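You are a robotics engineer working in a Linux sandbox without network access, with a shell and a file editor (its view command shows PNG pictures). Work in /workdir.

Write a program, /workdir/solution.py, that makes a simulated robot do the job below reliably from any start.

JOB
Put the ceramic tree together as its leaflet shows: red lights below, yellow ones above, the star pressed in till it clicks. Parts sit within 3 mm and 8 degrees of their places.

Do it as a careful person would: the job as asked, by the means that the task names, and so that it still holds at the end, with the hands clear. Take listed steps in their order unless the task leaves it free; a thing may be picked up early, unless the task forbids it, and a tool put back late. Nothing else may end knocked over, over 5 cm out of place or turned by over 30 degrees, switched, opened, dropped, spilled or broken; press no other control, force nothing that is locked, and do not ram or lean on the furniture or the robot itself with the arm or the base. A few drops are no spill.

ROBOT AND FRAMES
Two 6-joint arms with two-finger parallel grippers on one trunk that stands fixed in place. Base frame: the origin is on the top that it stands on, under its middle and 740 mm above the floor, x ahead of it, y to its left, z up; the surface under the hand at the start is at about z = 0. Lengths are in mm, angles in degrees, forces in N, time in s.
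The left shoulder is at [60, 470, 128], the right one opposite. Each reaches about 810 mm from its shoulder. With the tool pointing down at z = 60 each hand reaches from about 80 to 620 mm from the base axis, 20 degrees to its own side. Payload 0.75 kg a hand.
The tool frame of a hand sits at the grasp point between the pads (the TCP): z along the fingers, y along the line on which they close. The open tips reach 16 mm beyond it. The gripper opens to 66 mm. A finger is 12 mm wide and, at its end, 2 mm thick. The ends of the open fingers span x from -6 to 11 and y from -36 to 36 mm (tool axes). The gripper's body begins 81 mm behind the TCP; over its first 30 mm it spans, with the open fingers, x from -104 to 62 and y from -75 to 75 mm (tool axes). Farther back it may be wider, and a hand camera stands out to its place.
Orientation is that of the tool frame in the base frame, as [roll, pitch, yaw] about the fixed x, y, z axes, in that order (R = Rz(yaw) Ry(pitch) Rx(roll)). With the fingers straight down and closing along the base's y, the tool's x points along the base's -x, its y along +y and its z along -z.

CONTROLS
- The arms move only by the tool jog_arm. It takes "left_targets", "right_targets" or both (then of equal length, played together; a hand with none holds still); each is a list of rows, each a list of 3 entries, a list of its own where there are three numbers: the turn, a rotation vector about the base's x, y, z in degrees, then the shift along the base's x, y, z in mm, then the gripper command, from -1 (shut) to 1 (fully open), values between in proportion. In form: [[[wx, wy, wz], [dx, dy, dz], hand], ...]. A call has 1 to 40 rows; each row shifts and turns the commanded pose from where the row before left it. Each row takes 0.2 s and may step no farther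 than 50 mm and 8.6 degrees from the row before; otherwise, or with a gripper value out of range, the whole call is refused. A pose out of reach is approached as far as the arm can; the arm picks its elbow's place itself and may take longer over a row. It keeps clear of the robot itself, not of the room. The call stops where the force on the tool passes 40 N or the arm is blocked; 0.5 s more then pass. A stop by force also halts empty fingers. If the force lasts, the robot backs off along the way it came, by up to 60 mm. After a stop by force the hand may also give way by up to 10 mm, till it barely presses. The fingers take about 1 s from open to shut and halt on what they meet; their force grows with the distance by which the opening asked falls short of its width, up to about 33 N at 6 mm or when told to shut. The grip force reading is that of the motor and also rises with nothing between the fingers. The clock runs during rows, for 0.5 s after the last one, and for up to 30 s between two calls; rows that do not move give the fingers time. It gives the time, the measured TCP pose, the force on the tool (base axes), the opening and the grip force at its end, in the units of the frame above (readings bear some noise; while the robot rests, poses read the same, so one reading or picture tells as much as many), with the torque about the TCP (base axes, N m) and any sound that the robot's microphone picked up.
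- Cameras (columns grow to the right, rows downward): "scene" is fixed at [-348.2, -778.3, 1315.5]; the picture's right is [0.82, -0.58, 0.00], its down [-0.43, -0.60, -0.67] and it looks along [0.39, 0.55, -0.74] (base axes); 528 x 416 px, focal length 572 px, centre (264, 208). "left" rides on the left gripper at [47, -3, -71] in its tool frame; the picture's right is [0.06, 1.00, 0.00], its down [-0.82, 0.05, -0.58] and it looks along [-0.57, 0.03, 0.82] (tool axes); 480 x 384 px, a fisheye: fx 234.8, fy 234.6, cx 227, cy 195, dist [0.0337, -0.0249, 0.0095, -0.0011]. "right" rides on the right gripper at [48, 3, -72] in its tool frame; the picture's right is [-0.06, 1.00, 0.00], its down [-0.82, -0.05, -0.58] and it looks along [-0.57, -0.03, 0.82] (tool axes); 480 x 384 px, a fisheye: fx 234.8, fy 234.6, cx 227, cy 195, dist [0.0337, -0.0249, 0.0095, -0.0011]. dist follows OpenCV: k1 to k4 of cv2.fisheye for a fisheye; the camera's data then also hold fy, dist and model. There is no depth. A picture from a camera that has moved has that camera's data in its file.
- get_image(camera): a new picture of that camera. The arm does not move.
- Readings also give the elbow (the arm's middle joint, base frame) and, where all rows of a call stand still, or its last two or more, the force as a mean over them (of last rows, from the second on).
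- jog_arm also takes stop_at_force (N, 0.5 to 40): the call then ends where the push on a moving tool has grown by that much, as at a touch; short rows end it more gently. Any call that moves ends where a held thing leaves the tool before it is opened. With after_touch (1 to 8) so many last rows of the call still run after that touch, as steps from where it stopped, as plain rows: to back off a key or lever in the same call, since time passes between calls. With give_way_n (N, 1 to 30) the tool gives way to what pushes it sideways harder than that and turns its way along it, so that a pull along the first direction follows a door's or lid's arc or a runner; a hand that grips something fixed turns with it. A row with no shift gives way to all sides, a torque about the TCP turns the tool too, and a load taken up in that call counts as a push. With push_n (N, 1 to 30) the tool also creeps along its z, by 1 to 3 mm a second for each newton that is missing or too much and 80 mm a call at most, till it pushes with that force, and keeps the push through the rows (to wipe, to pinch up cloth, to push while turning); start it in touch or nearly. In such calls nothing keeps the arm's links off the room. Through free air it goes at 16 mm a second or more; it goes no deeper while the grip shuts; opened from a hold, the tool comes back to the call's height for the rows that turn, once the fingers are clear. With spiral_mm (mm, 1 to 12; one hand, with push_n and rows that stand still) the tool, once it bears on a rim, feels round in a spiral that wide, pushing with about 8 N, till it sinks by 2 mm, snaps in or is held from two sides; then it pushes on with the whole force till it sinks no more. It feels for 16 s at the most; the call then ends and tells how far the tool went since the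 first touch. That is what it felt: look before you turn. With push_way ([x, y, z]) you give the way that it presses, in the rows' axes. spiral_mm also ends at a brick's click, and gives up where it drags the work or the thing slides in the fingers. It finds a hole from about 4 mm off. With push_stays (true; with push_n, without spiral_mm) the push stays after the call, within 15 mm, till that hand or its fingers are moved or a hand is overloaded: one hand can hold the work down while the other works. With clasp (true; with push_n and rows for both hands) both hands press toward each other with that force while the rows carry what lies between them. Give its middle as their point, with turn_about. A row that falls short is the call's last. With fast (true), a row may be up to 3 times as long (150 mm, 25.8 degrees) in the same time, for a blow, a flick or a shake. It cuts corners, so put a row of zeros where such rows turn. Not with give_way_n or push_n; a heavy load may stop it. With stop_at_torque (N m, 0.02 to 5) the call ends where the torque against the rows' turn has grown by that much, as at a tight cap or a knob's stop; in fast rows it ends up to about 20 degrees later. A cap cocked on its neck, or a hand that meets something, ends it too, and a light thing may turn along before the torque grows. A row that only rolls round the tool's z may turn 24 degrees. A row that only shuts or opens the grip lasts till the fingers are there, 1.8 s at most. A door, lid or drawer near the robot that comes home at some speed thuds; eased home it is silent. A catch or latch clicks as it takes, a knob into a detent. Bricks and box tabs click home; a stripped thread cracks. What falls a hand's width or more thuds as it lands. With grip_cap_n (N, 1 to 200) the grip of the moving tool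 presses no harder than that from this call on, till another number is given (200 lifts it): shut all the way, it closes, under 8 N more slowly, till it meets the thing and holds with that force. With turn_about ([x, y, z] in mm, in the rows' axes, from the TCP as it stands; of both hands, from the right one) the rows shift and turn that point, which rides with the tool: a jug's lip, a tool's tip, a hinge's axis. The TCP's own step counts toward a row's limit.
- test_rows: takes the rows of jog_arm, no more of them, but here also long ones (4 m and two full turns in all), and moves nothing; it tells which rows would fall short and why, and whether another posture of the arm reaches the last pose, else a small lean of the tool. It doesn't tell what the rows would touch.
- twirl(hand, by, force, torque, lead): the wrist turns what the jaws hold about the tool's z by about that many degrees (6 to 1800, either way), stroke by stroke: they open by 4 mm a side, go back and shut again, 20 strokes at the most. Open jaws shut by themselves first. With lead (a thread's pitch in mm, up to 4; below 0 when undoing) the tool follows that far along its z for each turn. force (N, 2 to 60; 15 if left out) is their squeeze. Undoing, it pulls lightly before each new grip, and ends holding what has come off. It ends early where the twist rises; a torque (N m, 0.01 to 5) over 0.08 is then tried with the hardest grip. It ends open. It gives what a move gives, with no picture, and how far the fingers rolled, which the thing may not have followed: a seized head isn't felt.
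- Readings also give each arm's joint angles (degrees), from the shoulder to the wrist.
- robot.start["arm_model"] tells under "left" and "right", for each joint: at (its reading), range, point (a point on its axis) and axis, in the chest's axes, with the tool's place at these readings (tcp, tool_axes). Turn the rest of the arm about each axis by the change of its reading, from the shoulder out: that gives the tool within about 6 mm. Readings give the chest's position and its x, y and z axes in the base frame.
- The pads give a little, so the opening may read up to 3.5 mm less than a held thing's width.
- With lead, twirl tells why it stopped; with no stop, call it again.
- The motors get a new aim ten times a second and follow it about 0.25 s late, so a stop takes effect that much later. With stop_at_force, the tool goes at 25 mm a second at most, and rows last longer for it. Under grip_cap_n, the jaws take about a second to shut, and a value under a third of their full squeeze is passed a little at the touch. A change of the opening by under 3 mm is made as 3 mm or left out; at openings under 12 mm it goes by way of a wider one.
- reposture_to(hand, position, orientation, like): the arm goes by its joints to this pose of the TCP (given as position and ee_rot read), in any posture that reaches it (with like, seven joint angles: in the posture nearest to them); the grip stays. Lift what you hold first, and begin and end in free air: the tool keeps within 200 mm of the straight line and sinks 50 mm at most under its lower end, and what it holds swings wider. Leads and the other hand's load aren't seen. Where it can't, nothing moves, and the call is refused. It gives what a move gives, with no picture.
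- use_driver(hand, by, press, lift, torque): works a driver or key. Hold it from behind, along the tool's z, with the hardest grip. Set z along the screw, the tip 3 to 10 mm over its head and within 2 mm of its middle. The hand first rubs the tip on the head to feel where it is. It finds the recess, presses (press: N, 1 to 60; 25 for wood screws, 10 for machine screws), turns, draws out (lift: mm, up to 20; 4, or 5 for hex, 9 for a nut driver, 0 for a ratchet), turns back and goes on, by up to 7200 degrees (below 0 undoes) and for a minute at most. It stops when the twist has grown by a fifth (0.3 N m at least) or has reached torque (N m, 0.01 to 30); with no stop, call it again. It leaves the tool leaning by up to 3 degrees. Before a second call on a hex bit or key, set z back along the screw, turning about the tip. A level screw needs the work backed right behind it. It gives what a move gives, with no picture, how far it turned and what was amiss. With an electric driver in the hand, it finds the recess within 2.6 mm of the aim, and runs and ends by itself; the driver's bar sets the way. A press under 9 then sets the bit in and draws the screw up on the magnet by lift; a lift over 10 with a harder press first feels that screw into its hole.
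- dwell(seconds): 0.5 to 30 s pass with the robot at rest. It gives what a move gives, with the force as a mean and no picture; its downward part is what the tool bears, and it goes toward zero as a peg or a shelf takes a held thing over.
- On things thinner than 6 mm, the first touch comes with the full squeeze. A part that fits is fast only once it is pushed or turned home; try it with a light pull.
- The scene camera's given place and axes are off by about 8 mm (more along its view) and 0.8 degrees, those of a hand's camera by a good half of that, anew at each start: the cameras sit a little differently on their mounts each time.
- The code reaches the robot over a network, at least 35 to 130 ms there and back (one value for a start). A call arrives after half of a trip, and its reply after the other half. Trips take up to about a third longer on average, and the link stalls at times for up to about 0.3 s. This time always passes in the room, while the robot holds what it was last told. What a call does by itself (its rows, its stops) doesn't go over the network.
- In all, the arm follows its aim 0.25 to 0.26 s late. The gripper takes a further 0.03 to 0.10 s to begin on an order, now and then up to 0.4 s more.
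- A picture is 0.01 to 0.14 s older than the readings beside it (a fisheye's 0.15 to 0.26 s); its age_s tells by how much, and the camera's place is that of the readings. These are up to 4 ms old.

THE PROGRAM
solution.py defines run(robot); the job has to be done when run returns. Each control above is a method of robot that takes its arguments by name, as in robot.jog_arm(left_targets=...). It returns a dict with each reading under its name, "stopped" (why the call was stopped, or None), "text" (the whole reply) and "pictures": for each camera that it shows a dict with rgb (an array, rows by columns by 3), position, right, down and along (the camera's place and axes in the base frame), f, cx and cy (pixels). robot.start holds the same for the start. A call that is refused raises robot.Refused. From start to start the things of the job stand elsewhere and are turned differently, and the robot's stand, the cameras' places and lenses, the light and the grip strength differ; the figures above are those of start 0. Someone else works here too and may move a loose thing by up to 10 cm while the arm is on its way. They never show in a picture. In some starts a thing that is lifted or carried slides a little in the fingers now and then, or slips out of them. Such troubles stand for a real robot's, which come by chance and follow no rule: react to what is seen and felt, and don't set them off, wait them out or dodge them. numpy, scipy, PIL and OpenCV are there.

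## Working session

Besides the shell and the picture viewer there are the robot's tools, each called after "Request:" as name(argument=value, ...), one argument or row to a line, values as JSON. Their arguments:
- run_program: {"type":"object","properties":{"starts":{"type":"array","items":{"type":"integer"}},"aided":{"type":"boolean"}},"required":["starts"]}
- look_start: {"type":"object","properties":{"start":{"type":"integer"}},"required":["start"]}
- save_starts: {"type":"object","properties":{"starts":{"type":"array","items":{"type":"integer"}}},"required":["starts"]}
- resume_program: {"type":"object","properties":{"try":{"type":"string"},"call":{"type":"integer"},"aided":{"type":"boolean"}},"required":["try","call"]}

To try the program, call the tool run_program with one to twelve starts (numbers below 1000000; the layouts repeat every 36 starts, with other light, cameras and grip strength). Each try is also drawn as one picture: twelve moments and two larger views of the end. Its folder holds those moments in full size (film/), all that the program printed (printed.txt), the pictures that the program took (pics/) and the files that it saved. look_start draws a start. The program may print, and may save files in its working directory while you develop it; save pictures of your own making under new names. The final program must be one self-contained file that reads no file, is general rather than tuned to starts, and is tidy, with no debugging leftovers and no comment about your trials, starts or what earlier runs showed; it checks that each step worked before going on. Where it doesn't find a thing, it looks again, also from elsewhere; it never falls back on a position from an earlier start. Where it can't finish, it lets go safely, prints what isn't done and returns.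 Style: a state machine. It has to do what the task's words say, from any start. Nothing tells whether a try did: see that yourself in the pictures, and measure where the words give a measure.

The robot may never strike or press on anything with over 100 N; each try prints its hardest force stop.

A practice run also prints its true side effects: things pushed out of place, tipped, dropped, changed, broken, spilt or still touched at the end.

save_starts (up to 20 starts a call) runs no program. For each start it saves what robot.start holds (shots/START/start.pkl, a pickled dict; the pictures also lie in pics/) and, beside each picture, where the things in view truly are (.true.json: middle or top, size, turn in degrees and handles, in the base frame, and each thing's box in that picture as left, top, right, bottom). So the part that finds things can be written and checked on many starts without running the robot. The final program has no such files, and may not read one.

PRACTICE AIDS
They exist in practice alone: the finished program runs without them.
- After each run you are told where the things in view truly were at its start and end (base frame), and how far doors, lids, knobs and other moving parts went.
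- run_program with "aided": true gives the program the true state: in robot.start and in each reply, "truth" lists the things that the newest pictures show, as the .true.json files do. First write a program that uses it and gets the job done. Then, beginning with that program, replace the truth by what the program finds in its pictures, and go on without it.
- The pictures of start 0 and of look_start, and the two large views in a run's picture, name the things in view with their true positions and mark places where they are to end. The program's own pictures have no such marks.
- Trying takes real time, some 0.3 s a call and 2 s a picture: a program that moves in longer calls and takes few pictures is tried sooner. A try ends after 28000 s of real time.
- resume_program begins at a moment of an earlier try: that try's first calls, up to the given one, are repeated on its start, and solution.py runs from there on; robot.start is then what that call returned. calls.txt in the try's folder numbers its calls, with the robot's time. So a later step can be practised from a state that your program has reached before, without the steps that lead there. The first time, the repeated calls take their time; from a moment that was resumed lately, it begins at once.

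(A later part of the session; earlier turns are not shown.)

```bash
cd /workdir; ls; wc -l src/*.py; cat mk.sh; cat src/a_*.py src/b_*.py
```

```text
__pycache__
a1.py
a2.py
a3.py
ba1.py
ba2.py
cache.py
cal1.py
cal2.py
cal3.py
chain.py
data.py
dev.py
e1.py
e2.py
e3.py
e4.py
e5.py
e6.py
e7.py
e8.py
e9.py
fake1.py
fing1.py
geo1.py
geo2.py
geo3.py
kin.py
lib0.py
lib1.py
m1.py
m2.py
m3.py
m4.py
m5.py
m6.py
mk.sh
montage.py
off.py
pics
plan36.py
plot.py
r1.py
r2.py
r3.py
r4.py
r5.py
r6.py
r7.py
r8.py
r9.py
rec.py
replay.py
runs
shots
solution.py
src
src_v1
start0
summ.py
t1.py
t2.py
t3.py
t4.py
tl.py
tmp
tools_view.py
tr.sh
vis0.py
x1.py
  200 src/a_geometry.py
  148 src/b_shapes.py
  203 src/c_vision.py
  229 src/d_finding.py
  187 src/e_arm.py
  115 src/f_room.py
  157 src/g_planner.py
  436 src/h_job.py
 1675 total
#!/bin/bash
# mk.sh [extra.py]: development build
cd /workdir; cat src/[a-h]_*.py rec.py $1 > solution.py; python3 -m py_compile solution.py
"""Put the ceramic tree together: large tier, red lights, medium tier, yellow lights, small tier, star.

Lengths are in mm and angles in degrees. A pose is a 4 x 4 matrix in the base frame unless its
name says otherwise. A part's own frame has its origin under its middle and z along its axis.
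"""
from typing import NamedTuple

import cv2
import numpy as np
from scipy.ndimage import gaussian_filter1d, median_filter
from scipy.spatial.transform import Rotation


# ---------------------------------------------------------------------------------- geometry

def turn(axis, degrees):
    """Pose, or array of poses, that turns about the axis 0, 1 or 2."""
    angle = np.radians(np.asarray(degrees, float))
    i, j = (axis + 1) % 3, (axis + 2) % 3
    result = np.zeros(angle.shape + (4, 4))
    result[..., axis, axis] = result[..., 3, 3] = 1
    result[..., i, i] = result[..., j, j] = np.cos(angle)
    result[..., j, i] = np.sin(angle)
    result[..., i, j] = -np.sin(angle)
    return result


def shift(x=0.0, y=0.0, z=0.0):
    result = np.eye(4)
    result[:3, 3] = x, y, z
    return result


def nudge(step):
    """Pose, or array of poses, from a shift and a rotation vector."""
    step = np.asarray(step, float)
    result = np.zeros(step.shape[:-1] + (4, 4))
    result[..., :3, :3] = Rotation.from_rotvec(step[..., 3:], degrees=True).as_matrix()
    result[..., :3, 3], result[..., 3, 3] = step[..., :3], 1
    return result


def twist(pose):
    """Shift and rotation vector of a pose, or of an array of poses."""
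    spin = Rotation.from_matrix(pose[..., :3, :3]).as_rotvec(degrees=True)
    return np.concatenate([pose[..., :3, 3], spin], -1)


inverse = np.linalg.inv


def carry(pose, points):
    """The points, given in the pose's frame, in the outer frame."""
    return np.asarray(points, float) @ np.swapaxes(pose[..., :3, :3], -1, -2) + (
        pose[:3, 3] if pose.ndim == 2 else pose[..., None, :3, 3])


def length(vectors):
    return np.linalg.norm(vectors, axis=-1)


def unit(vectors):
    return vectors / (length(vectors)[..., None] + 1e-12)


def heading(vector):
    return np.degrees(np.arctan2(vector[1], vector[0]))


def lean(pose):
    """Angle between the pose's z and the vertical."""
    return np.degrees(np.arccos(np.clip(pose[2, 2], -1, 1)))


def wrap(angle, period=360.0):
    return (angle + period / 2) % period - period / 2


def ring(radius, z, count, first=0.0):
    angle = np.radians(first + np.arange(count) * 360 / count)
    return np.c_[radius * np.cos(angle), radius * np.sin(angle), np.full(count, float(z))]


def between(start, end, count):
    return np.linspace(np.asarray(start, float), np.asarray(end, float), count)


def upright(pose, z=None):
    """The pose stood plumb, with its heading kept."""
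    x, y, height = pose[:3, 3]
    return shift(x, y, height if z is None else z) @ turn(2, heading(pose[:, 0]))


def hand_down(yaw, tilt=0.0):
    """Tool pointing down, its camera looking toward yaw; a tilt lowers the camera's side."""
    return turn(2, yaw) @ turn(1, 180 - np.asarray(tilt, float))


# -------------------------------------------------------------------------------- kinematics

SHOULDERS = {"left": np.array([60.0, 470.0, 128.3]), "right": np.array([60.0, -470.0, 128.3])}
ELBOW_OFFSET, UPPER_ARM, FOREARM, HAND = 60.0, 300.0, 300.0, 200.0
JOINT_MIN = np.array([-150, -60, 30, -125, 14, -168])
JOINT_MAX = np.array([150, 67, 168, 125, 120, 168])


def links(side, joints):
    """Poses of the elbow, the wrist and the tool for one or many sets of joint angles."""
    q = np.moveaxis(np.asarray(joints, float), -1, 0)
    elbow = shift(*SHOULDERS[side]) @ turn(2, q[0]) @ turn(1, q[1]) @ shift(ELBOW_OFFSET, 0, UPPER_ARM)
    wrist = elbow @ turn(1, q[2]) @ shift(z=FOREARM)
    return elbow, wrist, wrist @ turn(2, q[3]) @ turn(1, q[4]) @ turn(2, q[5]) @ shift(z=HAND)


def forward(side, joints):
    return links(side, joints)[2]


def backward(side, tool):
    """Joint angles, elbow up, for one or many tool poses; the arm is stretched where they are too far."""
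    x, y, z = np.moveaxis(tool[..., :3, 3] - HAND * tool[..., :3, 2] - SHOULDERS[side], -1, 0)
    upper, bend = np.hypot(ELBOW_OFFSET, UPPER_ARM), np.arctan2(ELBOW_OFFSET, UPPER_ARM)
    cosine = (x * x + y * y + z * z - upper ** 2 - FOREARM ** 2) / (2 * upper * FOREARM)
    fold = np.arccos(np.clip(cosine, -1, 1))
    rise = np.arctan2(np.hypot(x, y), z) - np.arctan2(FOREARM * np.sin(fold), upper + FOREARM * np.cos(fold))
    q1, q2, q3 = np.degrees([np.arctan2(y, x), rise - bend, fold + bend])
    rest = turn(1, -q2 - q3) @ turn(2, -q1) @ tool
    wrist = np.degrees([np.arctan2(rest[..., 1, 2], rest[..., 0, 2]),
                        np.arccos(np.clip(rest[..., 2, 2], -1, 1)),
                        np.arctan2(rest[..., 2, 1], -rest[..., 2, 0])])
    return np.stack([q1, q2, q3, *wrist], -1)


def strain(joints):
    """A cost for coming near the joints' limits; it is infinite beyond them."""
    margin = np.minimum(joints - JOINT_MIN, JOINT_MAX - joints)
    return np.where(margin.min(-1) < 0, np.inf, np.square(np.maximum(1 - margin / 15, 0)).sum(-1))


class Calibration:
    """How far each arm's shoulder (five values), joints (six) and fingers (five) lie from their readings.

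    It is learnt from sightings of landmarks: parts that stand plumb at a known height.
    """

    SPREAD = np.array([5, 2, 1, 0.2, 0.4, 0.7, 0.5, 0.5, 2.2, 2.0, 2.5, 0.35, 0.25, 0.4, 0.07, 0.07])
    SIGHTING_FLOOR = np.diag(np.square([0.15, 0.15, 0.25, 0.1, 0.1, 0.1]))

    def __init__(self):
        self.errors = {side: np.zeros(len(self.SPREAD)) for side in SHOULDERS}
        self.sightings = {side: [] for side in SHOULDERS}
        self.landmarks = []

    @staticmethod
    def end_errors(side, errors):
        shoulder = shift(*SHOULDERS[side]) @ nudge(np.r_[errors[:5], 0]) @ shift(*-SHOULDERS[side])
        return shoulder, nudge(np.r_[errors[11:], 0])

    def tool_at(self, side, joints, errors=None):
        errors = self.errors[side] if errors is None else errors
        shoulder, fingers = self.end_errors(side, errors)
        return shoulder @ forward(side, joints + errors[5:11]) @ fingers

    def joints_for(self, side, tool):
        shoulder, fingers = self.end_errors(side, self.errors[side])
        return backward(side, inverse(shoulder) @ tool @ inverse(fingers)) - self.errors[side][5:11]

    def add_landmark(self, pose):
        self.landmarks.append(pose)
        return len(self.landmarks) - 1

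    def add_sighting(self, side, joints, landmark, in_tool, information):
        weight = np.linalg.cholesky(inverse(inverse(information + 1e-4 * np.eye(6)) + self.SIGHTING_FLOOR)).T
        self.sightings[side].append((joints, landmark, inverse(in_tool), weight))

    def solve(self):
        count = len(self.SPREAD)
        seen = {side: [np.array(column) for column in zip(*rows)] for side, rows in self.sightings.items() if rows}

        def unpack(x):
            moves = np.zeros((len(self.landmarks), 6))
            moves[:, [0, 1, 5]] = x[2 * count:].reshape(-1, 3)
            return dict(zip(SHOULDERS, x[:2 * count].reshape(2, -1))), np.array(self.landmarks) @ nudge(moves)

        def misfit(x):
            errors, landmarks = unpack(x)
            terms = [error / self.SPREAD for error in errors.values()] + [x[2 * count:] / 100]
            for side, (joints, index, tool_seen, weight) in seen.items():
                gap = twist(tool_seen @ inverse(self.tool_at(side, joints, errors[side])) @ landmarks[index])
                terms.append(weight @ gap[..., None])
            return np.concatenate([term.ravel() for term in terms])

        x = np.concatenate([*self.errors.values(), np.zeros(3 * len(self.landmarks))])
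        for tolerance in (40, 8, 3):
            error = misfit(x)
            slopes = np.stack([misfit(x + 1e-3 * axis) - error for axis in np.eye(len(x))], 1) / 1e-3
            trust = np.r_[np.ones(len(x)), 1 / (1 + (error[len(x):] / tolerance) ** 2)]
            x = x - np.linalg.solve(slopes.T * trust @ slopes, slopes.T * trust @ error)
        self.errors, landmarks = unpack(x)
        self.landmarks = list(landmarks)


# ------------------------------------------------------------------------------------ shapes
# Every shape tells which of its edges a camera at `eye` (in the shape's frame) can see, as
# points with tangents, and how such an edge looks in a picture.

TENON_WIDTH, TENON_HEIGHT, STEM_LENGTH = 34.0, 15.0, 10.0
STAR_SHOULDER = 42.0  # height of the upper edges of the star's side points
PADS, FINGERTIPS = np.array([(4.5, 0.0, 12.5), (4.2, 0.0, 16.3)])  # their middles, in the tool's frame


class Grip(NamedTuple):
    """How a part is held."""

    width: float
    spare: float  # how much wider the fingers open for it
    standing: float  # height of the fingertips when it stands
    step: float  # the turns about its axis that give the same hold
    lying: float = 0.0  # place of the pads along its axis when it lies


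def lathe(*profile):
    return np.concatenate([ring(radius, z, 32) for radius, z in profile])


class Scalloped:
    """A round ceramic part with scalloped rims, a top to hold it by and maybe four sockets.

    A rim is given by its phase in scallops, its radii near a tip and in a valley, and its height.
    The top is given by its radius and by the heights at which it begins and ends.
    """

    PLACES = np.array([0.09, 0.21, 0.35, 0.5, 0.65, 0.79, 0.91])

    def __init__(self, name, count, rims, top, sockets=np.zeros((0, 3)), white=False):
        self.name, self.count, self.rims, self.sockets = name, count, rims, sockets
        self.channel, self.look = ("white", "outward") if white else ("blue", "ridge")
        self.radius, self.platform, self.height = rims[0][1] + 3, top[1], top[2]
        self.square = top[0] > TENON_WIDTH / 2
        self.grip = Grip(TENON_WIDTH if self.square else 2 * top[0], 20, self.platform + 2.5, 90 if self.square else 15)
        self.middle = np.array([0, 0, 0.4 * self.height])
        self.core = np.array([(valley, z) for _, _, valley, z in rims] + [(top[0], top[1]), (top[0], top[2])])
        outline = np.r_[[(self.radius - 2, 0), (self.radius, rims[0][3])], self.core[1:] + [3, 0]]
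        outline = np.concatenate([between(lower, upper, 3) for lower, upper in zip(outline, outline[1:])])
        self.pieces = [lathe(lower, upper) for lower, upper in zip(outline, outline[1:])]
        self.profile = np.array([1, 0.71, 0.24, 0] if white else [1, 0.61, 0.18, 0])
        loops = [self.rim_points(*rim) for rim in rims]
        self.points = np.concatenate(loops)
        self.tangents = np.concatenate([-unit(np.gradient(loop.reshape(count, -1, 3), axis=1)).reshape(-1, 3)
                                        for loop in loops])

    def rim_points(self, phase, tip, valley, z):
        radius = np.tile(valley + (tip - valley) * np.r_[self.profile, self.profile[2::-1]], self.count)
        angle = 2 * np.pi * (np.arange(self.count)[:, None] + self.PLACES + phase).ravel() / self.count
        return np.c_[radius * np.cos(angle), radius * np.sin(angle), np.full(len(angle), float(z))]

    def edges(self, eye):
        sight = self.points[:, None] + unit(eye - self.points)[:, None] * np.arange(5, 80, 2.0)[:, None]
        solid = np.interp(sight[..., 2], self.core[:, 1], self.core[:, 0], left=0, right=0)
        hidden = length(sight[..., :2]) < solid + 2 * (sight[..., 2] > self.points[:, None, 2] + 10)
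        for socket in self.sockets:
            hidden |= (length(sight[..., :2] - socket[:2]) < 8.5) & (sight[..., 2] < socket[2] + 1)
        seen = ~hidden.any(1) | hidden.any(1).all()
        return self.points[seen], self.tangents[seen]


class Peg:
    """A small part on a stem, made of convex pieces and known by its silhouette."""

    channel = "warm"

    def __init__(self, name, colour, area, pieces, look, middle, lying, spacing, grip):
        self.name, self.colour, self.area, self.grip = name, colour, area, grip
        self.pieces, self.look, self.spacing = pieces, look, spacing
        self.middle = np.array([0.0, 0.0, middle])
        self.lying = lying
        self.height = max(piece[:, 2].max() for piece in pieces)
        self.radius = max(piece[:, 0].max() for piece in pieces)

    def edges(self, eye):
        ahead = unit(self.middle - eye)
        right = unit(np.cross(ahead, np.eye(3)[np.abs(ahead).argmin()]))
        axes = np.c_[right, np.cross(ahead, right)] * length(self.middle - eye)

        def flat(points):
            return ((points - eye) @ axes / ((points - eye) @ ahead)[:, None]).astype(np.float32)

        hulls = [piece[cv2.convexHull(flat(piece), returnPoints=False).ravel()] for piece in self.pieces]
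        points, tangents = [], []
        for hull in hulls:
            loop = np.r_[hull, hull[:1]]
            run = np.r_[0, np.cumsum(length(np.diff(flat(loop), axis=0)))]
            at = np.arange(0, run[-1], self.spacing)
            behind, here, beyond = (np.stack([np.interp((at + step) % run[-1], run, c) for c in loop.T], -1)
                                    for step in (-0.8, 0, 0.8))
            keep = length(flat(beyond) - flat(behind)) > 1.45
            for other in hulls:
                if other is not hull:
                    corners = flat(other)
                    keep &= np.array([cv2.pointPolygonTest(corners, p, True) < -0.8 for p in flat(here).tolist()])
            points.append(here[keep])
            tangents.append(unit(beyond - behind)[keep])
        return np.concatenate(points), np.concatenate(tangents)


class Fingers:
    """The dark fingers as their own hand's camera sees them, in the tool's frame."""

    channel, look, middle = "red", "outward", np.zeros(3)
    LINES = np.array([[(-23.9, 6.29, -48.3), (-0.8, -0.05, 17.0)], [(0.8, 0.08, 15.9), (8.9, 0.25, 16.3)],
                      [(8.4, 2.04, 16.6), (18.4, 23.1, -32.7)], [(9.9, 6.86, -43.3), (6.9, 5.73, -28.6)],
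                      [(20.1, 7.93, -54.0), (12.7, 6.97, -46.0)], [(8.8, 7.85, -55.9), (20.4, 7.79, -56.0)]])
    COUNTS = (14, 4, 12, 4, 5, 6)

    def __init__(self, opening):
        self.lines = self.LINES + [0, opening / 2, 0]

    def edges(self, eye):
        points = np.concatenate([between(*line, n) for line, n in zip(self.lines, self.COUNTS)])
        tangents = np.repeat(unit(self.lines[:, 1] - self.lines[:, 0]), self.COUNTS, 0)
        return np.r_[points, points * [1, -1, 1]], np.r_[tangents, tangents * [-1, 1, -1]]


def star_points(radius, notch, thickness, height):
    """The five points of the star, each a convex piece."""
    kite = np.array([(0, 0), (notch, -36), (radius, 0), (notch, 36)])
    pieces = []
    for angle in range(0, 360, 72):
        direction = np.radians(kite[:, 1] + angle)
        face = np.c_[kite[:, 0] * np.sin(direction), np.zeros(4), height + kite[:, 0] * np.cos(direction)]
        pieces.append(np.r_[face + [0, thickness / 2, 0], face - [0, thickness / 2, 0]])
    return pieces


STEM = lathe((1.2, 0), (2.45, 1.5), (2.45, STEM_LENGTH + 0.5))
BULB = lathe((5.45, 10), (5.6, 17), (5.85, 22), (5.25, 26), (3.4, 32), (0.6, 38.2))

BASE = Scalloped("base", 16, [(0, 66.5, 63.9, 8.6)], (21, 36, 51), white=True)
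LARGE = Scalloped("large tier", 12, [(0, 90.5, 82.5, 8.85), (0.5, 70.1, 63.85, 21.4), (0, 48.5, 44.65, 38.5)],
                  (21, 50, 65), sockets=ring(79.1, 26.8, 4))
MEDIUM = Scalloped("medium tier", 12, [(0.5, 64.7, 58.95, 7.4), (0, 44.05, 40.3, 20.7), (0.5, 35.4, 33.2, 35.65)],
                   (21, 46, 61), sockets=ring(53.3, 25.5, 4, 45))
SMALL = Scalloped("small tier", 8, [(0, 38.55, 35.5, 8.2), (0.5, 32.0, 29.35, 21.2), (0, 21.95, 20.65, 36.0)],
                  (10, 48, 60), sockets=np.array([[0, 0, 59.4]]))
RED, YELLOW = (Peg(colour + " light", colour, (55, 400), [BULB, STEM], "outward", 21, shift(z=5.6) @ turn(1, 89), 1.3,
                   Grip(11, 11, 12.5, 15, 19)) for colour in ("red", "yellow"))
STAR = Peg("star", "yellow", (400, 1200), [lathe((6.55, 10), (6.55, 18.2)), STEM] + star_points(22.5, 10.2, 6.5, 34.3),
           "either", 32, shift(z=8.4) @ turn(1, 94) @ turn(2, 90), 1.8, Grip(42.8, 12, 30, 180, 41.2))
```

```bash
cd /workdir; cat src/c_*.py
```

```text
# ------------------------------------------------------------------------------------ vision

WOOD = np.array([1.0, 0.79, 0.58])


def sample(image, pixels):
    flat = np.asarray(pixels, np.float32).reshape(-1, np.shape(pixels)[-2], 2)
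    values = cv2.remap(image, flat[..., 0], flat[..., 1], cv2.INTER_LINEAR, borderMode=cv2.BORDER_REPLICATE)
    return values.reshape(np.shape(pixels)[:-1] + image.shape[2:])


def blur(image, sigma):
    return cv2.GaussianBlur(image.astype(np.float32), (0, 0), sigma)


def disc(radius):
    return cv2.getStructuringElement(cv2.MORPH_ELLIPSE, (2 * radius + 1,) * 2)


def grow(mask, pixels):
    return (cv2.dilate if pixels > 0 else cv2.erode)(mask.astype(np.uint8), disc(abs(pixels))) > 0


class Lens:
    """A hand camera's fisheye."""

    def __init__(self, picture):
        self.size = picture["rgb"].shape[:2]
        self.focal = np.array([picture["f"], picture["fy"]])
        self.centre = np.array([picture["cx"], picture["cy"]]) - 0.5
        self.terms = np.r_[picture["dist"][::-1], 1]
        self.pixels = np.stack(np.mgrid[:self.size[0], :self.size[1]][::-1], -1)
        self.dark_corners = length(self.pixels - self.centre) > 1.08 * picture["f"]

    def project(self, points):
        off_axis = length(points[..., :2]) + 1e-9
        angle = np.minimum(np.arctan2(off_axis, points[..., 2]), 1.5)
        scale = angle * np.polyval(self.terms, angle * angle) / off_axis
        return self.centre + self.focal * points[..., :2] * scale[..., None]

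    def ray(self, pixels):
        flat = (np.asarray(pixels, float) - self.centre) / self.focal
        angle = reach = length(flat) + 1e-9
        for _ in range(6):
            angle = reach / np.polyval(self.terms, angle * angle)
        return np.concatenate([flat * (np.sin(angle) / reach)[..., None], np.cos(angle)[..., None]], -1)

    def silhouette(self, shape, pose):
        """Mask of a shape whose pose is given in the camera's frame."""
        mask = np.zeros(self.size, np.uint8)
        for piece in shape.pieces:
            corners = np.round(self.project(carry(pose, piece)) * 8).astype(np.int32)
            cv2.fillConvexPoly(mask, cv2.convexHull(corners), 1, shift=3)
        return mask > 0

    def behind_fingers(self, mount, opening):
        """Mask of what the hand itself hides."""
        mask = self.dark_corners.astype(np.uint8)
        height, width = self.size
        mask[height - 45:] = 1
        lines = Fingers(opening).lines
        outline = np.concatenate([between(*line, 5) for line in lines[:3]])
        for mirror, border in ((1, width), (-1, 0)):
            edge = self.project(carry(inverse(mount), outline * [1, mirror, 1]))
            closing = [(border, edge[-1, 1] - 4), (border, height), (edge[0, 0], height)]
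            cv2.fillPoly(mask, [np.round(np.r_[edge, closing]).astype(np.int32)], 1)
        return grow(mask, 2)

    def shows(self, pixels, mask):
        inside = ((pixels > 4) & (pixels < np.array(self.size[::-1]) - 5)).all(-1)
        return inside & (sample(mask.astype(np.float32), pixels) < 0.1)


class View:
    """A hand camera's picture, with the arm's state at that moment."""

    def __init__(self, arm, raw):
        self.arm, self.lens, self.joints, self.opening, self.raw = arm, arm.lens, arm.joints, arm.opening, raw
        self.develop()

    def develop(self):
        """Balance the colours, and mask the hand and its load."""
        arm = self.arm
        self.rgb = (self.raw * arm.white_balance).astype(np.float32)
        red, _, blue = np.moveaxis(self.rgb, -1, 0)
        self.channels = {"red": -red, "blue": blue.copy(), "warm": red - 1.7 * blue, "white": 1.7 * blue - red}
        self.hand_mask = self.lens.behind_fingers(arm.mount, self.opening)
        self.mask = self.hand_mask | arm.behind_load()

    @property
    def tool(self):
        return self.arm.tool_at(self.joints)

    @property
    def camera(self):
        return self.tool @ self.arm.mount

    def project(self, points):
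        return self.lens.project(carry(inverse(self.camera), points))

    def on_level(self, pixels, z):
        """Where the pixels' rays meet the level z."""
        camera = self.camera
        rays = self.lens.ray(pixels) @ camera[:3, :3].T
        return camera[:3, 3] + rays * ((z - camera[2, 3]) / np.minimum(rays[..., 2], -0.05))[..., None]

    def shows(self, pixels):
        return self.lens.shows(pixels, self.mask)

    def silhouette(self, shape, pose):
        return self.lens.silhouette(shape, inverse(self.camera) @ pose)

    def colour(self, name):
        """Mask of the pixels that have this colour."""
        red, green, blue = np.moveaxis(blur(self.rgb, 0.8) + 4, -1, 0)
        return ~self.mask & {
            "green": lambda: (green > 1.15 * red) & (green > 1.18 * blue),
            "white": lambda: (blue > 0.71 * red) & (green < 1.12 * red) & (red > 85),
            "wood": lambda: (blue < 0.71 * red) & (blue > 0.36 * red) & (green < red) & (green > 0.55 * red),
            "table": lambda: (blue < 0.68 * red) & (blue > 0.46 * red) & (green < 0.9 * red) & (green > 0.735 * red),
            "timber": lambda: (blue < 0.6 * red) & (blue > 0.3 * red) & (green < 0.735 * red),
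            "red": lambda: (green < 0.52 * red) & (red > 55),
            "yellow": lambda: (blue < 0.5 * green) & (blue < 0.36 * red) & (green > 0.52 * red) & (red > 55),
        }[name]()


def find_edges(view, shape, pixels, normals, reach):
    """How far along their normals the shape's edges lie from the pixels, and which were found."""
    steps = np.arange(-reach - 5, reach + 5.01, 0.5)
    along = normals[:, ::-1] * [1, -1]
    image = view.channels[shape.channel]
    profiles = np.mean([sample(image, (pixels + along * aside)[:, None] + normals[:, None] * steps[:, None])
                        for aside in (-0.8, 0, 0.8)], 0)
    if shape.look == "ridge":
        response = -9 * gaussian_filter1d(profiles, 3, axis=1, order=2)
    else:
        response = -2 * gaussian_filter1d(profiles, 1.6, axis=1, order=1)
        if shape.look == "either":
            response = np.abs(response)
    if shape.channel == "red":
        response = response * 75 / (25 - np.roll(profiles, 5, axis=1))
    before, here, after = response[:, :-2], response[:, 1:-1], response[:, 2:]
    steps = steps[1:-1]
    peaks = (here >= before) & (here > after) & (here > 6) & (np.abs(steps) <= reach)
    merit = np.where(peaks, here * np.exp(-(steps / reach / 1.3) ** 2), 0)
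    best = np.arange(len(pixels)), merit.argmax(1)
    bend = np.minimum(before[best] - 2 * here[best] + after[best], -1e-6)
    return steps[best[1]] + 0.25 * (before[best] - after[best]) / bend, peaks[best]


class Fit:
    """A shape fitted to the edges in one view or in several; the last one is the main view.

    `slack` says how far the guess may be off, along and about three axes through the shape's middle:
    the base's, turned by `yaw`. `mask` is what counts as hidden, if not the hand and its load.
    `quality` is the share of the edges in sight that were found where the fitted pose has them.
    """

    def __init__(self, views, shape, guess, slack, reaches=(8, 5, 3, 2), mask=None, yaw=0.0):
        views = views if isinstance(views, list) else [views]
        self.view, self.shape, self.mask = views[-1], shape, mask
        self.information = np.zeros((6, 6))
        cameras = [inverse(view.camera) for view in views]
        start = shift(*carry(guess, shape.middle)) @ turn(2, yaw)
        back = inverse(start) @ guess
        step, weights = np.zeros(6), np.diag(1 / np.square(slack, dtype=float))
        probes = 0.01 * np.eye(7, 6, -1)

        def errors(steps):
            return np.concatenate([
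                ((view.lens.project(carry(camera @ start @ nudge(steps) @ back, points)) - targets) * normals).sum(-1)
                for view, camera, (points, normals, targets) in zip(views, cameras, found)], -1)

        for reach in reaches:
            found = [self.measure(view, camera @ start @ nudge(step) @ back, reach) for view, camera in zip(views, cameras)]
            count = len(found[-1][0])
            if count < 10:
                break
            for _ in range(3):
                error, *probed = errors(step + probes)
                slopes = (probed - error) / 0.01
                trust = 1 / (1 + (error / (0.25 * reach)) ** 2) / (0.3 ** 2 * max(1, count / 20))
                self.information = slopes * trust @ slopes.T
                step = step - np.linalg.solve(self.information + weights, slopes * trust @ error + weights @ step)
        self.quality = (np.abs(errors(step)[-count:]) < 1.0).sum() / self.in_sight if count >= 10 else 0.0
        self.pose = start @ nudge(step) @ back
        self.in_camera = cameras[-1] @ self.pose
        axes = np.kron(np.eye(2), (nudge(step) @ back)[:3, :3])
        self.information = axes.T @ self.information @ axes

    def measure(self, view, pose, reach):
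        """The shape's edge points that were found in the view, with their normals and their pixels."""
        points, tangents = self.shape.edges(inverse(pose)[:3, 3])
        pixels = view.lens.project(carry(pose, points))
        along = unit(view.lens.project(carry(pose, points + 0.1 * tangents)) - pixels)
        normals = along[:, ::-1] * [1, -1]
        shown = view.lens.shows(pixels, view.mask if self.mask is None else self.mask)
        offsets, found = find_edges(view, self.shape, pixels, normals, reach)
        found &= shown
        self.in_sight, self.share_seen = shown.sum(), shown.mean()
        return points[found], normals[found], (pixels + normals * offsets[:, None])[found]
```

```bash
cd /workdir; cat src/d_*.py
```

```text
# ----------------------------------------------------------------------------- finding parts

CELL = 3.0
CELLS = np.stack(np.meshgrid(np.arange(-90, 720, CELL), np.arange(-510, 780, CELL), indexing="ij"), -1)


def from_above(view, z, *masks):
    """Which cells of the level z the view shows, and the masks laid out on these cells."""
    pixels = view.project(np.dstack([CELLS, np.full(CELLS.shape[:2], z)]))
    seen = view.shows(pixels)
    return [seen] + [seen & (sample(mask.astype(np.float32), pixels) > 0.5) for mask in masks]


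def share_within(cells, inner, outer):
    """For every cell, the share of set cells in a ring around it."""
    reach = int(outer / CELL)
    distance = CELL * np.hypot(*np.mgrid[-reach:reach + 1, -reach:reach + 1])
    kernel = ((distance >= inner) & (distance <= outer)).astype(np.float32)
    return cv2.filter2D(cells.astype(np.float32), -1, kernel / kernel.sum(), borderType=cv2.BORDER_CONSTANT)


def fit_any_scallop(view, shape, place, slack):
    """The best fit near this place, whichever way the scallops point."""
    fits = [Fit(view, shape, place @ turn(2, yaw), slack, (9, 6, 4, 2, 2))
            for yaw in np.arange(4) * 90 / shape.count]
    return max(fits, key=lambda fit: fit.quality)


def find_scalloped(view, shape, z=0.0):
    """Fit of the base or of a tier that stands at the height z somewhere in the view, or None."""
    colour = view.colour("white") if shape is BASE else grow(grow(view.colour("green"), 5), -4)
    seen, coloured = from_above(view, z + 12, colour)
    disc, halo = (0, 0.9 * shape.radius), (1.1 * shape.radius, 1.1 * shape.radius + 15)
    inside, outside = (share_within(coloured, *zone) / (share_within(seen, *zone) + 1e-3) for zone in (disc, halo))
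    score = (inside - outside) * (share_within(seen, *disc) > 0.55)
    for _ in range(3):
        if score.max() < 0.45:
            break
        peak = CELLS[np.unravel_index(score.argmax(), score.shape)]
        around = length(CELLS - peak) < shape.radius
        x, y = CELLS[around & (score > score.max() - 0.03)].mean(0)
        fit = fit_any_scallop(view, shape, shift(x, y, z), (8, 8, 12, 2, 2, 6))
        if fit.quality > (0.9 if shape is BASE else 0.78):
            return fit
        score[around] = 0
    return None


def find_hole(view, place, reach):
    """Middle of the socket's dark hole in the plane of this pose and near it, and how clear it is (0 to 1)."""
    pitch, margin = 0.25, 16
    steps = pitch * np.arange(-int(reach / pitch) - margin, int(reach / pitch) + margin + 1)
    plane = np.dstack([*np.meshgrid(steps, steps, indexing="ij"), np.zeros((len(steps),) * 2)])
    pixels = view.project(carry(place, plane))
    seen = view.shows(pixels).astype(np.float32)
    shade = np.log(sample(view.rgb, pixels)[..., 1] + 30)
    distance = pitch * np.hypot(*np.mgrid[-margin:margin + 1, -margin:margin + 1])
    means, shares = [], []
    for inner, outer in ((0, 2.4), (2.8, 4.0)):
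        kernel = np.clip((outer - distance) / pitch, 0, 1) * (distance >= inner)
        share, total = (cv2.matchTemplate(image, (kernel / kernel.sum()).astype(np.float32), cv2.TM_CCORR)
                        for image in (seen, shade * seen))
        means.append(total / (share + 1e-6))
        shares.append(share)
    contrast = (means[1] - means[0]) * (np.minimum(*shares) > 0.8)
    crest = np.maximum(contrast - 0.85 * contrast.max(), 0) + 1e-12
    middle = (plane[margin:-margin, margin:-margin] * crest[..., None]).sum((0, 1)) / crest.sum()
    return carry(place, middle), contrast.max()


def tenon_contrast(view, pose):
    """How strongly the picture shows the base's square tenon at this pose."""
    across = np.arange(-3, 3.01, 0.5)
    side = np.dstack(np.broadcast_arrays(TENON_WIDTH / 2 + across[:, None], np.linspace(-12, 12, 13), BASE.height))
    contrasts = []
    for yaw in range(0, 360, 90):
        pixels = view.project(carry(pose @ turn(2, yaw), side))
        if view.shows(pixels).all():
            profile = np.median(np.diff(sample(view.rgb, pixels)[..., 2], axis=0), axis=1)
            contrasts.append(np.sqrt(np.abs(profile).sum()))
    return np.mean(contrasts) / 5 if len(contrasts) > 1 else 0.0


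def squared_up(fit):
    """The fitted pose, turned by whole scallops till its x lies across a face of the tenon; None if unclear."""
    view, shape = fit.view, fit.shape
    if shape is SMALL:
        return fit.pose
    poses = [fit.pose @ turn(2, yaw) for yaw in np.arange(0, 89, 360 / shape.count)]
    if shape is BASE:
        scores = [tenon_contrast(view, pose) for pose in poses]
    else:
        scores = [np.mean([find_hole(view, pose @ shift(*socket), 2)[1] for socket in shape.sockets]) for pose in poses]
    second, best = np.sort(scores)[-2:]
    return poses[np.argmax(scores)] if best > 1.4 * second + 0.05 else None


def centroid(mask):
    moments = cv2.moments(mask.astype(np.uint8), True)
    return np.array([moments["m10"], moments["m01"]]) / max(moments["m00"], 1)


def peg_blobs(view, shape):
    """Masks of the blobs on wood that have about this peg's colour and size, each with its place."""
    count, labels, stats, middles = cv2.connectedComponentsWithStats(view.colour(shape.colour).astype(np.uint8))
    wood = view.colour("wood")
    for label in range(1, count):
        place = view.on_level(middles[label], 7 if shape is STAR else 17)
        distance = length(place - view.camera[:3, 3])
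        area = stats[label, cv2.CC_STAT_AREA] * (distance / view.lens.focal[0]) ** 2
        if distance < 560 and shape.area[0] < area < shape.area[1]:
            blob = labels == label
            surround = grow(blob, 5) & ~grow(blob, 2)
            if wood[surround].mean() > 0.55:
                yield blob, place


def resting_guesses(view, shape, blob, place):
    """The peg's resting poses, standing or lying, with the best match to the blob first."""
    rests = [turn(2, yaw) @ shape.lying for yaw in range(0, 360, 12)] + [np.eye(4)] * (shape is not STAR)
    guesses = []
    for rest in rests:
        middle = carry(rest, shape.middle)
        pose = shift(*(place - middle)[:2]) @ rest
        for _ in range(2):
            outline = view.silhouette(shape, pose) & ~view.mask
            seen, drawn = view.on_level(np.array([[centroid(blob), centroid(outline)]]), middle[2])[0]
            pose = shift(*seen - drawn) @ pose
        guesses.append(((outline & blob).sum() / (outline | blob).sum(), pose))
    return [pose for _, pose in sorted(guesses, key=lambda guess: -guess[0])]


def fit_peg(view, shape, blob, place):
    """The best fit of a resting peg to this blob."""
    fits = [Fit(view, shape, pose, (3, 3, 0.5, 0.5, 0.5, 8), (7, 5, 3, 2))
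            for pose in resting_guesses(view, shape, blob, place)[:8]]
    return max(fits, key=lambda fit: fit.quality)


def convincing(fit):
    return fit.quality > (0.65 if fit.shape is STAR else 0.72)


def refit(views, shape, pose):
    """Fit of a part that is still within a few millimetres of this pose, or None."""
    if isinstance(shape, Scalloped):
        fit = Fit(views[-1], shape, pose, (4, 4, 2, 0.5, 0.5, 4))
    else:
        if len(views) > 1:
            raised = Fit(views, shape, pose, (3, 3, 5, 0.5, 0.5, 6), (9, 6, 4, 2)).pose
            pose = raised if raised[2, 3] - pose[2, 3] > 3 else pose
        fit = Fit(views[-1], shape, pose, (2, 2, 0.3, 0.5, 0.5, 6))
    return fit if convincing(fit) else None


def find_again(view, shape, pose):
    """Fit of a part that has been moved from this pose, turned as little from it as its shape allows; or None."""
    if isinstance(shape, Peg):
        fits = [fit_peg(view, shape, blob, place) for blob, place in peg_blobs(view, shape)
                if length(place - carry(pose, shape.middle)) < 25]
        return max(filter(convincing, fits), key=lambda fit: fit.quality, default=None)
    fit = find_scalloped(view, shape, pose[2, 3])
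    return fit and refit([view], shape, upright(turned_like(fit, pose), pose[2, 3]))


def turned_like(fit, pose):
    """The fitted pose, turned by whole scallops to head most nearly as this pose does."""
    gap = heading(pose[:, 0]) - heading(fit.pose[:, 0])
    return fit.pose @ turn(2, gap - wrap(gap, 360 / fit.shape.count))


def fit_load(view, shape, in_hand, just_taken):
    """The held part's pose in the tool's frame, which is about this one unless it has slid.

    One picture hardly tells how far off the part is. So it is taken to keep the height and the lean
    that it had when it was gripped, and to leave them only by sliding down or by swinging.
    """
    tool, before = view.tool, view.tool @ in_hand
    options = dict(mask=view.hand_mask, yaw=heading(tool[:, 1]) - 90)
    fit = Fit(view, shape, before, (1.5, 0.7, 0.3, 1.5, 0.5, 2.5), **options)
    moved = length(carry(fit.pose - before, shape.middle))
    if not convincing(fit) or moved > (3.0 if just_taken else 0.4):
        slid = [shift(z=-drop) @ tool @ shift(*PADS) @ turn(1, swing) @ shift(*-PADS) @ in_hand
                for drop in (0, 4, 8) for swing in (0, -8, 8, -16, 16)]
        fits = [Fit(view, shape, guess, (0.7, 0.7, 3, 1.5, 3, 2.5), **options) for guess in slid]
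        best = max(fit.quality for fit in fits)
        fit = next(fit for fit in fits if fit.quality > best - 0.04)
    elif not just_taken:
        return in_hand
    return inverse(tool) @ fit.pose if fit.quality > 0.5 else in_hand


def socket_sunk(view, shape, pose, socket):
    """How far this socket lies below its place, as it does where a push on its rim tips the tier."""
    outward = turn(2, heading(socket))
    hinge = pose @ outward @ shift(TENON_WIDTH / 2 + 8)
    fits = [Fit(view, shape, hinge @ turn(1, angle) @ inverse(hinge) @ pose, (1, 1, 1, 3, 3, 1), (6, 4, 2, 2))
            for angle in (0, 3, 6, 10)]
    fit = max(fits, key=lambda fit: fit.quality)
    return carry(pose - fit.pose, socket)[2] if fit.quality > 0.5 else np.inf


def colour_share(view, shape, pose):
    """The share of a peg's top that has the peg's colour in the view; 0 where the hand hides it."""
    outline = grow(view.silhouette(shape, pose), -1)
    return (outline & view.colour(shape.colour)).sum() / max((outline & ~view.mask).sum(), 0.5 * outline.sum(), 1)


def calibrate(calibration, views):
    """Calibrate the arms on the base and the tiers that these views show; return the poses of those."""
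    landmarks, used = [], set()
    for view in views * 2:
        for shape in (BASE, LARGE, MEDIUM, SMALL):
            fit = None if (view, shape) in used else find_scalloped(view, shape)
            if fit is None:
                continue
            used.add((view, shape))
            middle = shift(*shape.middle)
            known = [index for other, index in landmarks if other is shape
                     and length((calibration.landmarks[index] - fit.pose)[:2, 3]) < 45]
            index = known[-1] if known else calibration.add_landmark(upright(fit.pose, 0) @ middle)
            landmarks.append((shape, index))
            fit = Fit(view, shape, turned_like(fit, calibration.landmarks[index]), (9, 9, 9, 5, 5, 5), (3, 2))
            calibration.add_sighting(view.arm.side, view.joints, index, view.arm.mount @ fit.in_camera @ middle,
                                     fit.information)
            calibration.solve()
    return {shape: upright(calibration.landmarks[index], 0) for shape, index in sorted(landmarks, key=landmarks.count)}
```

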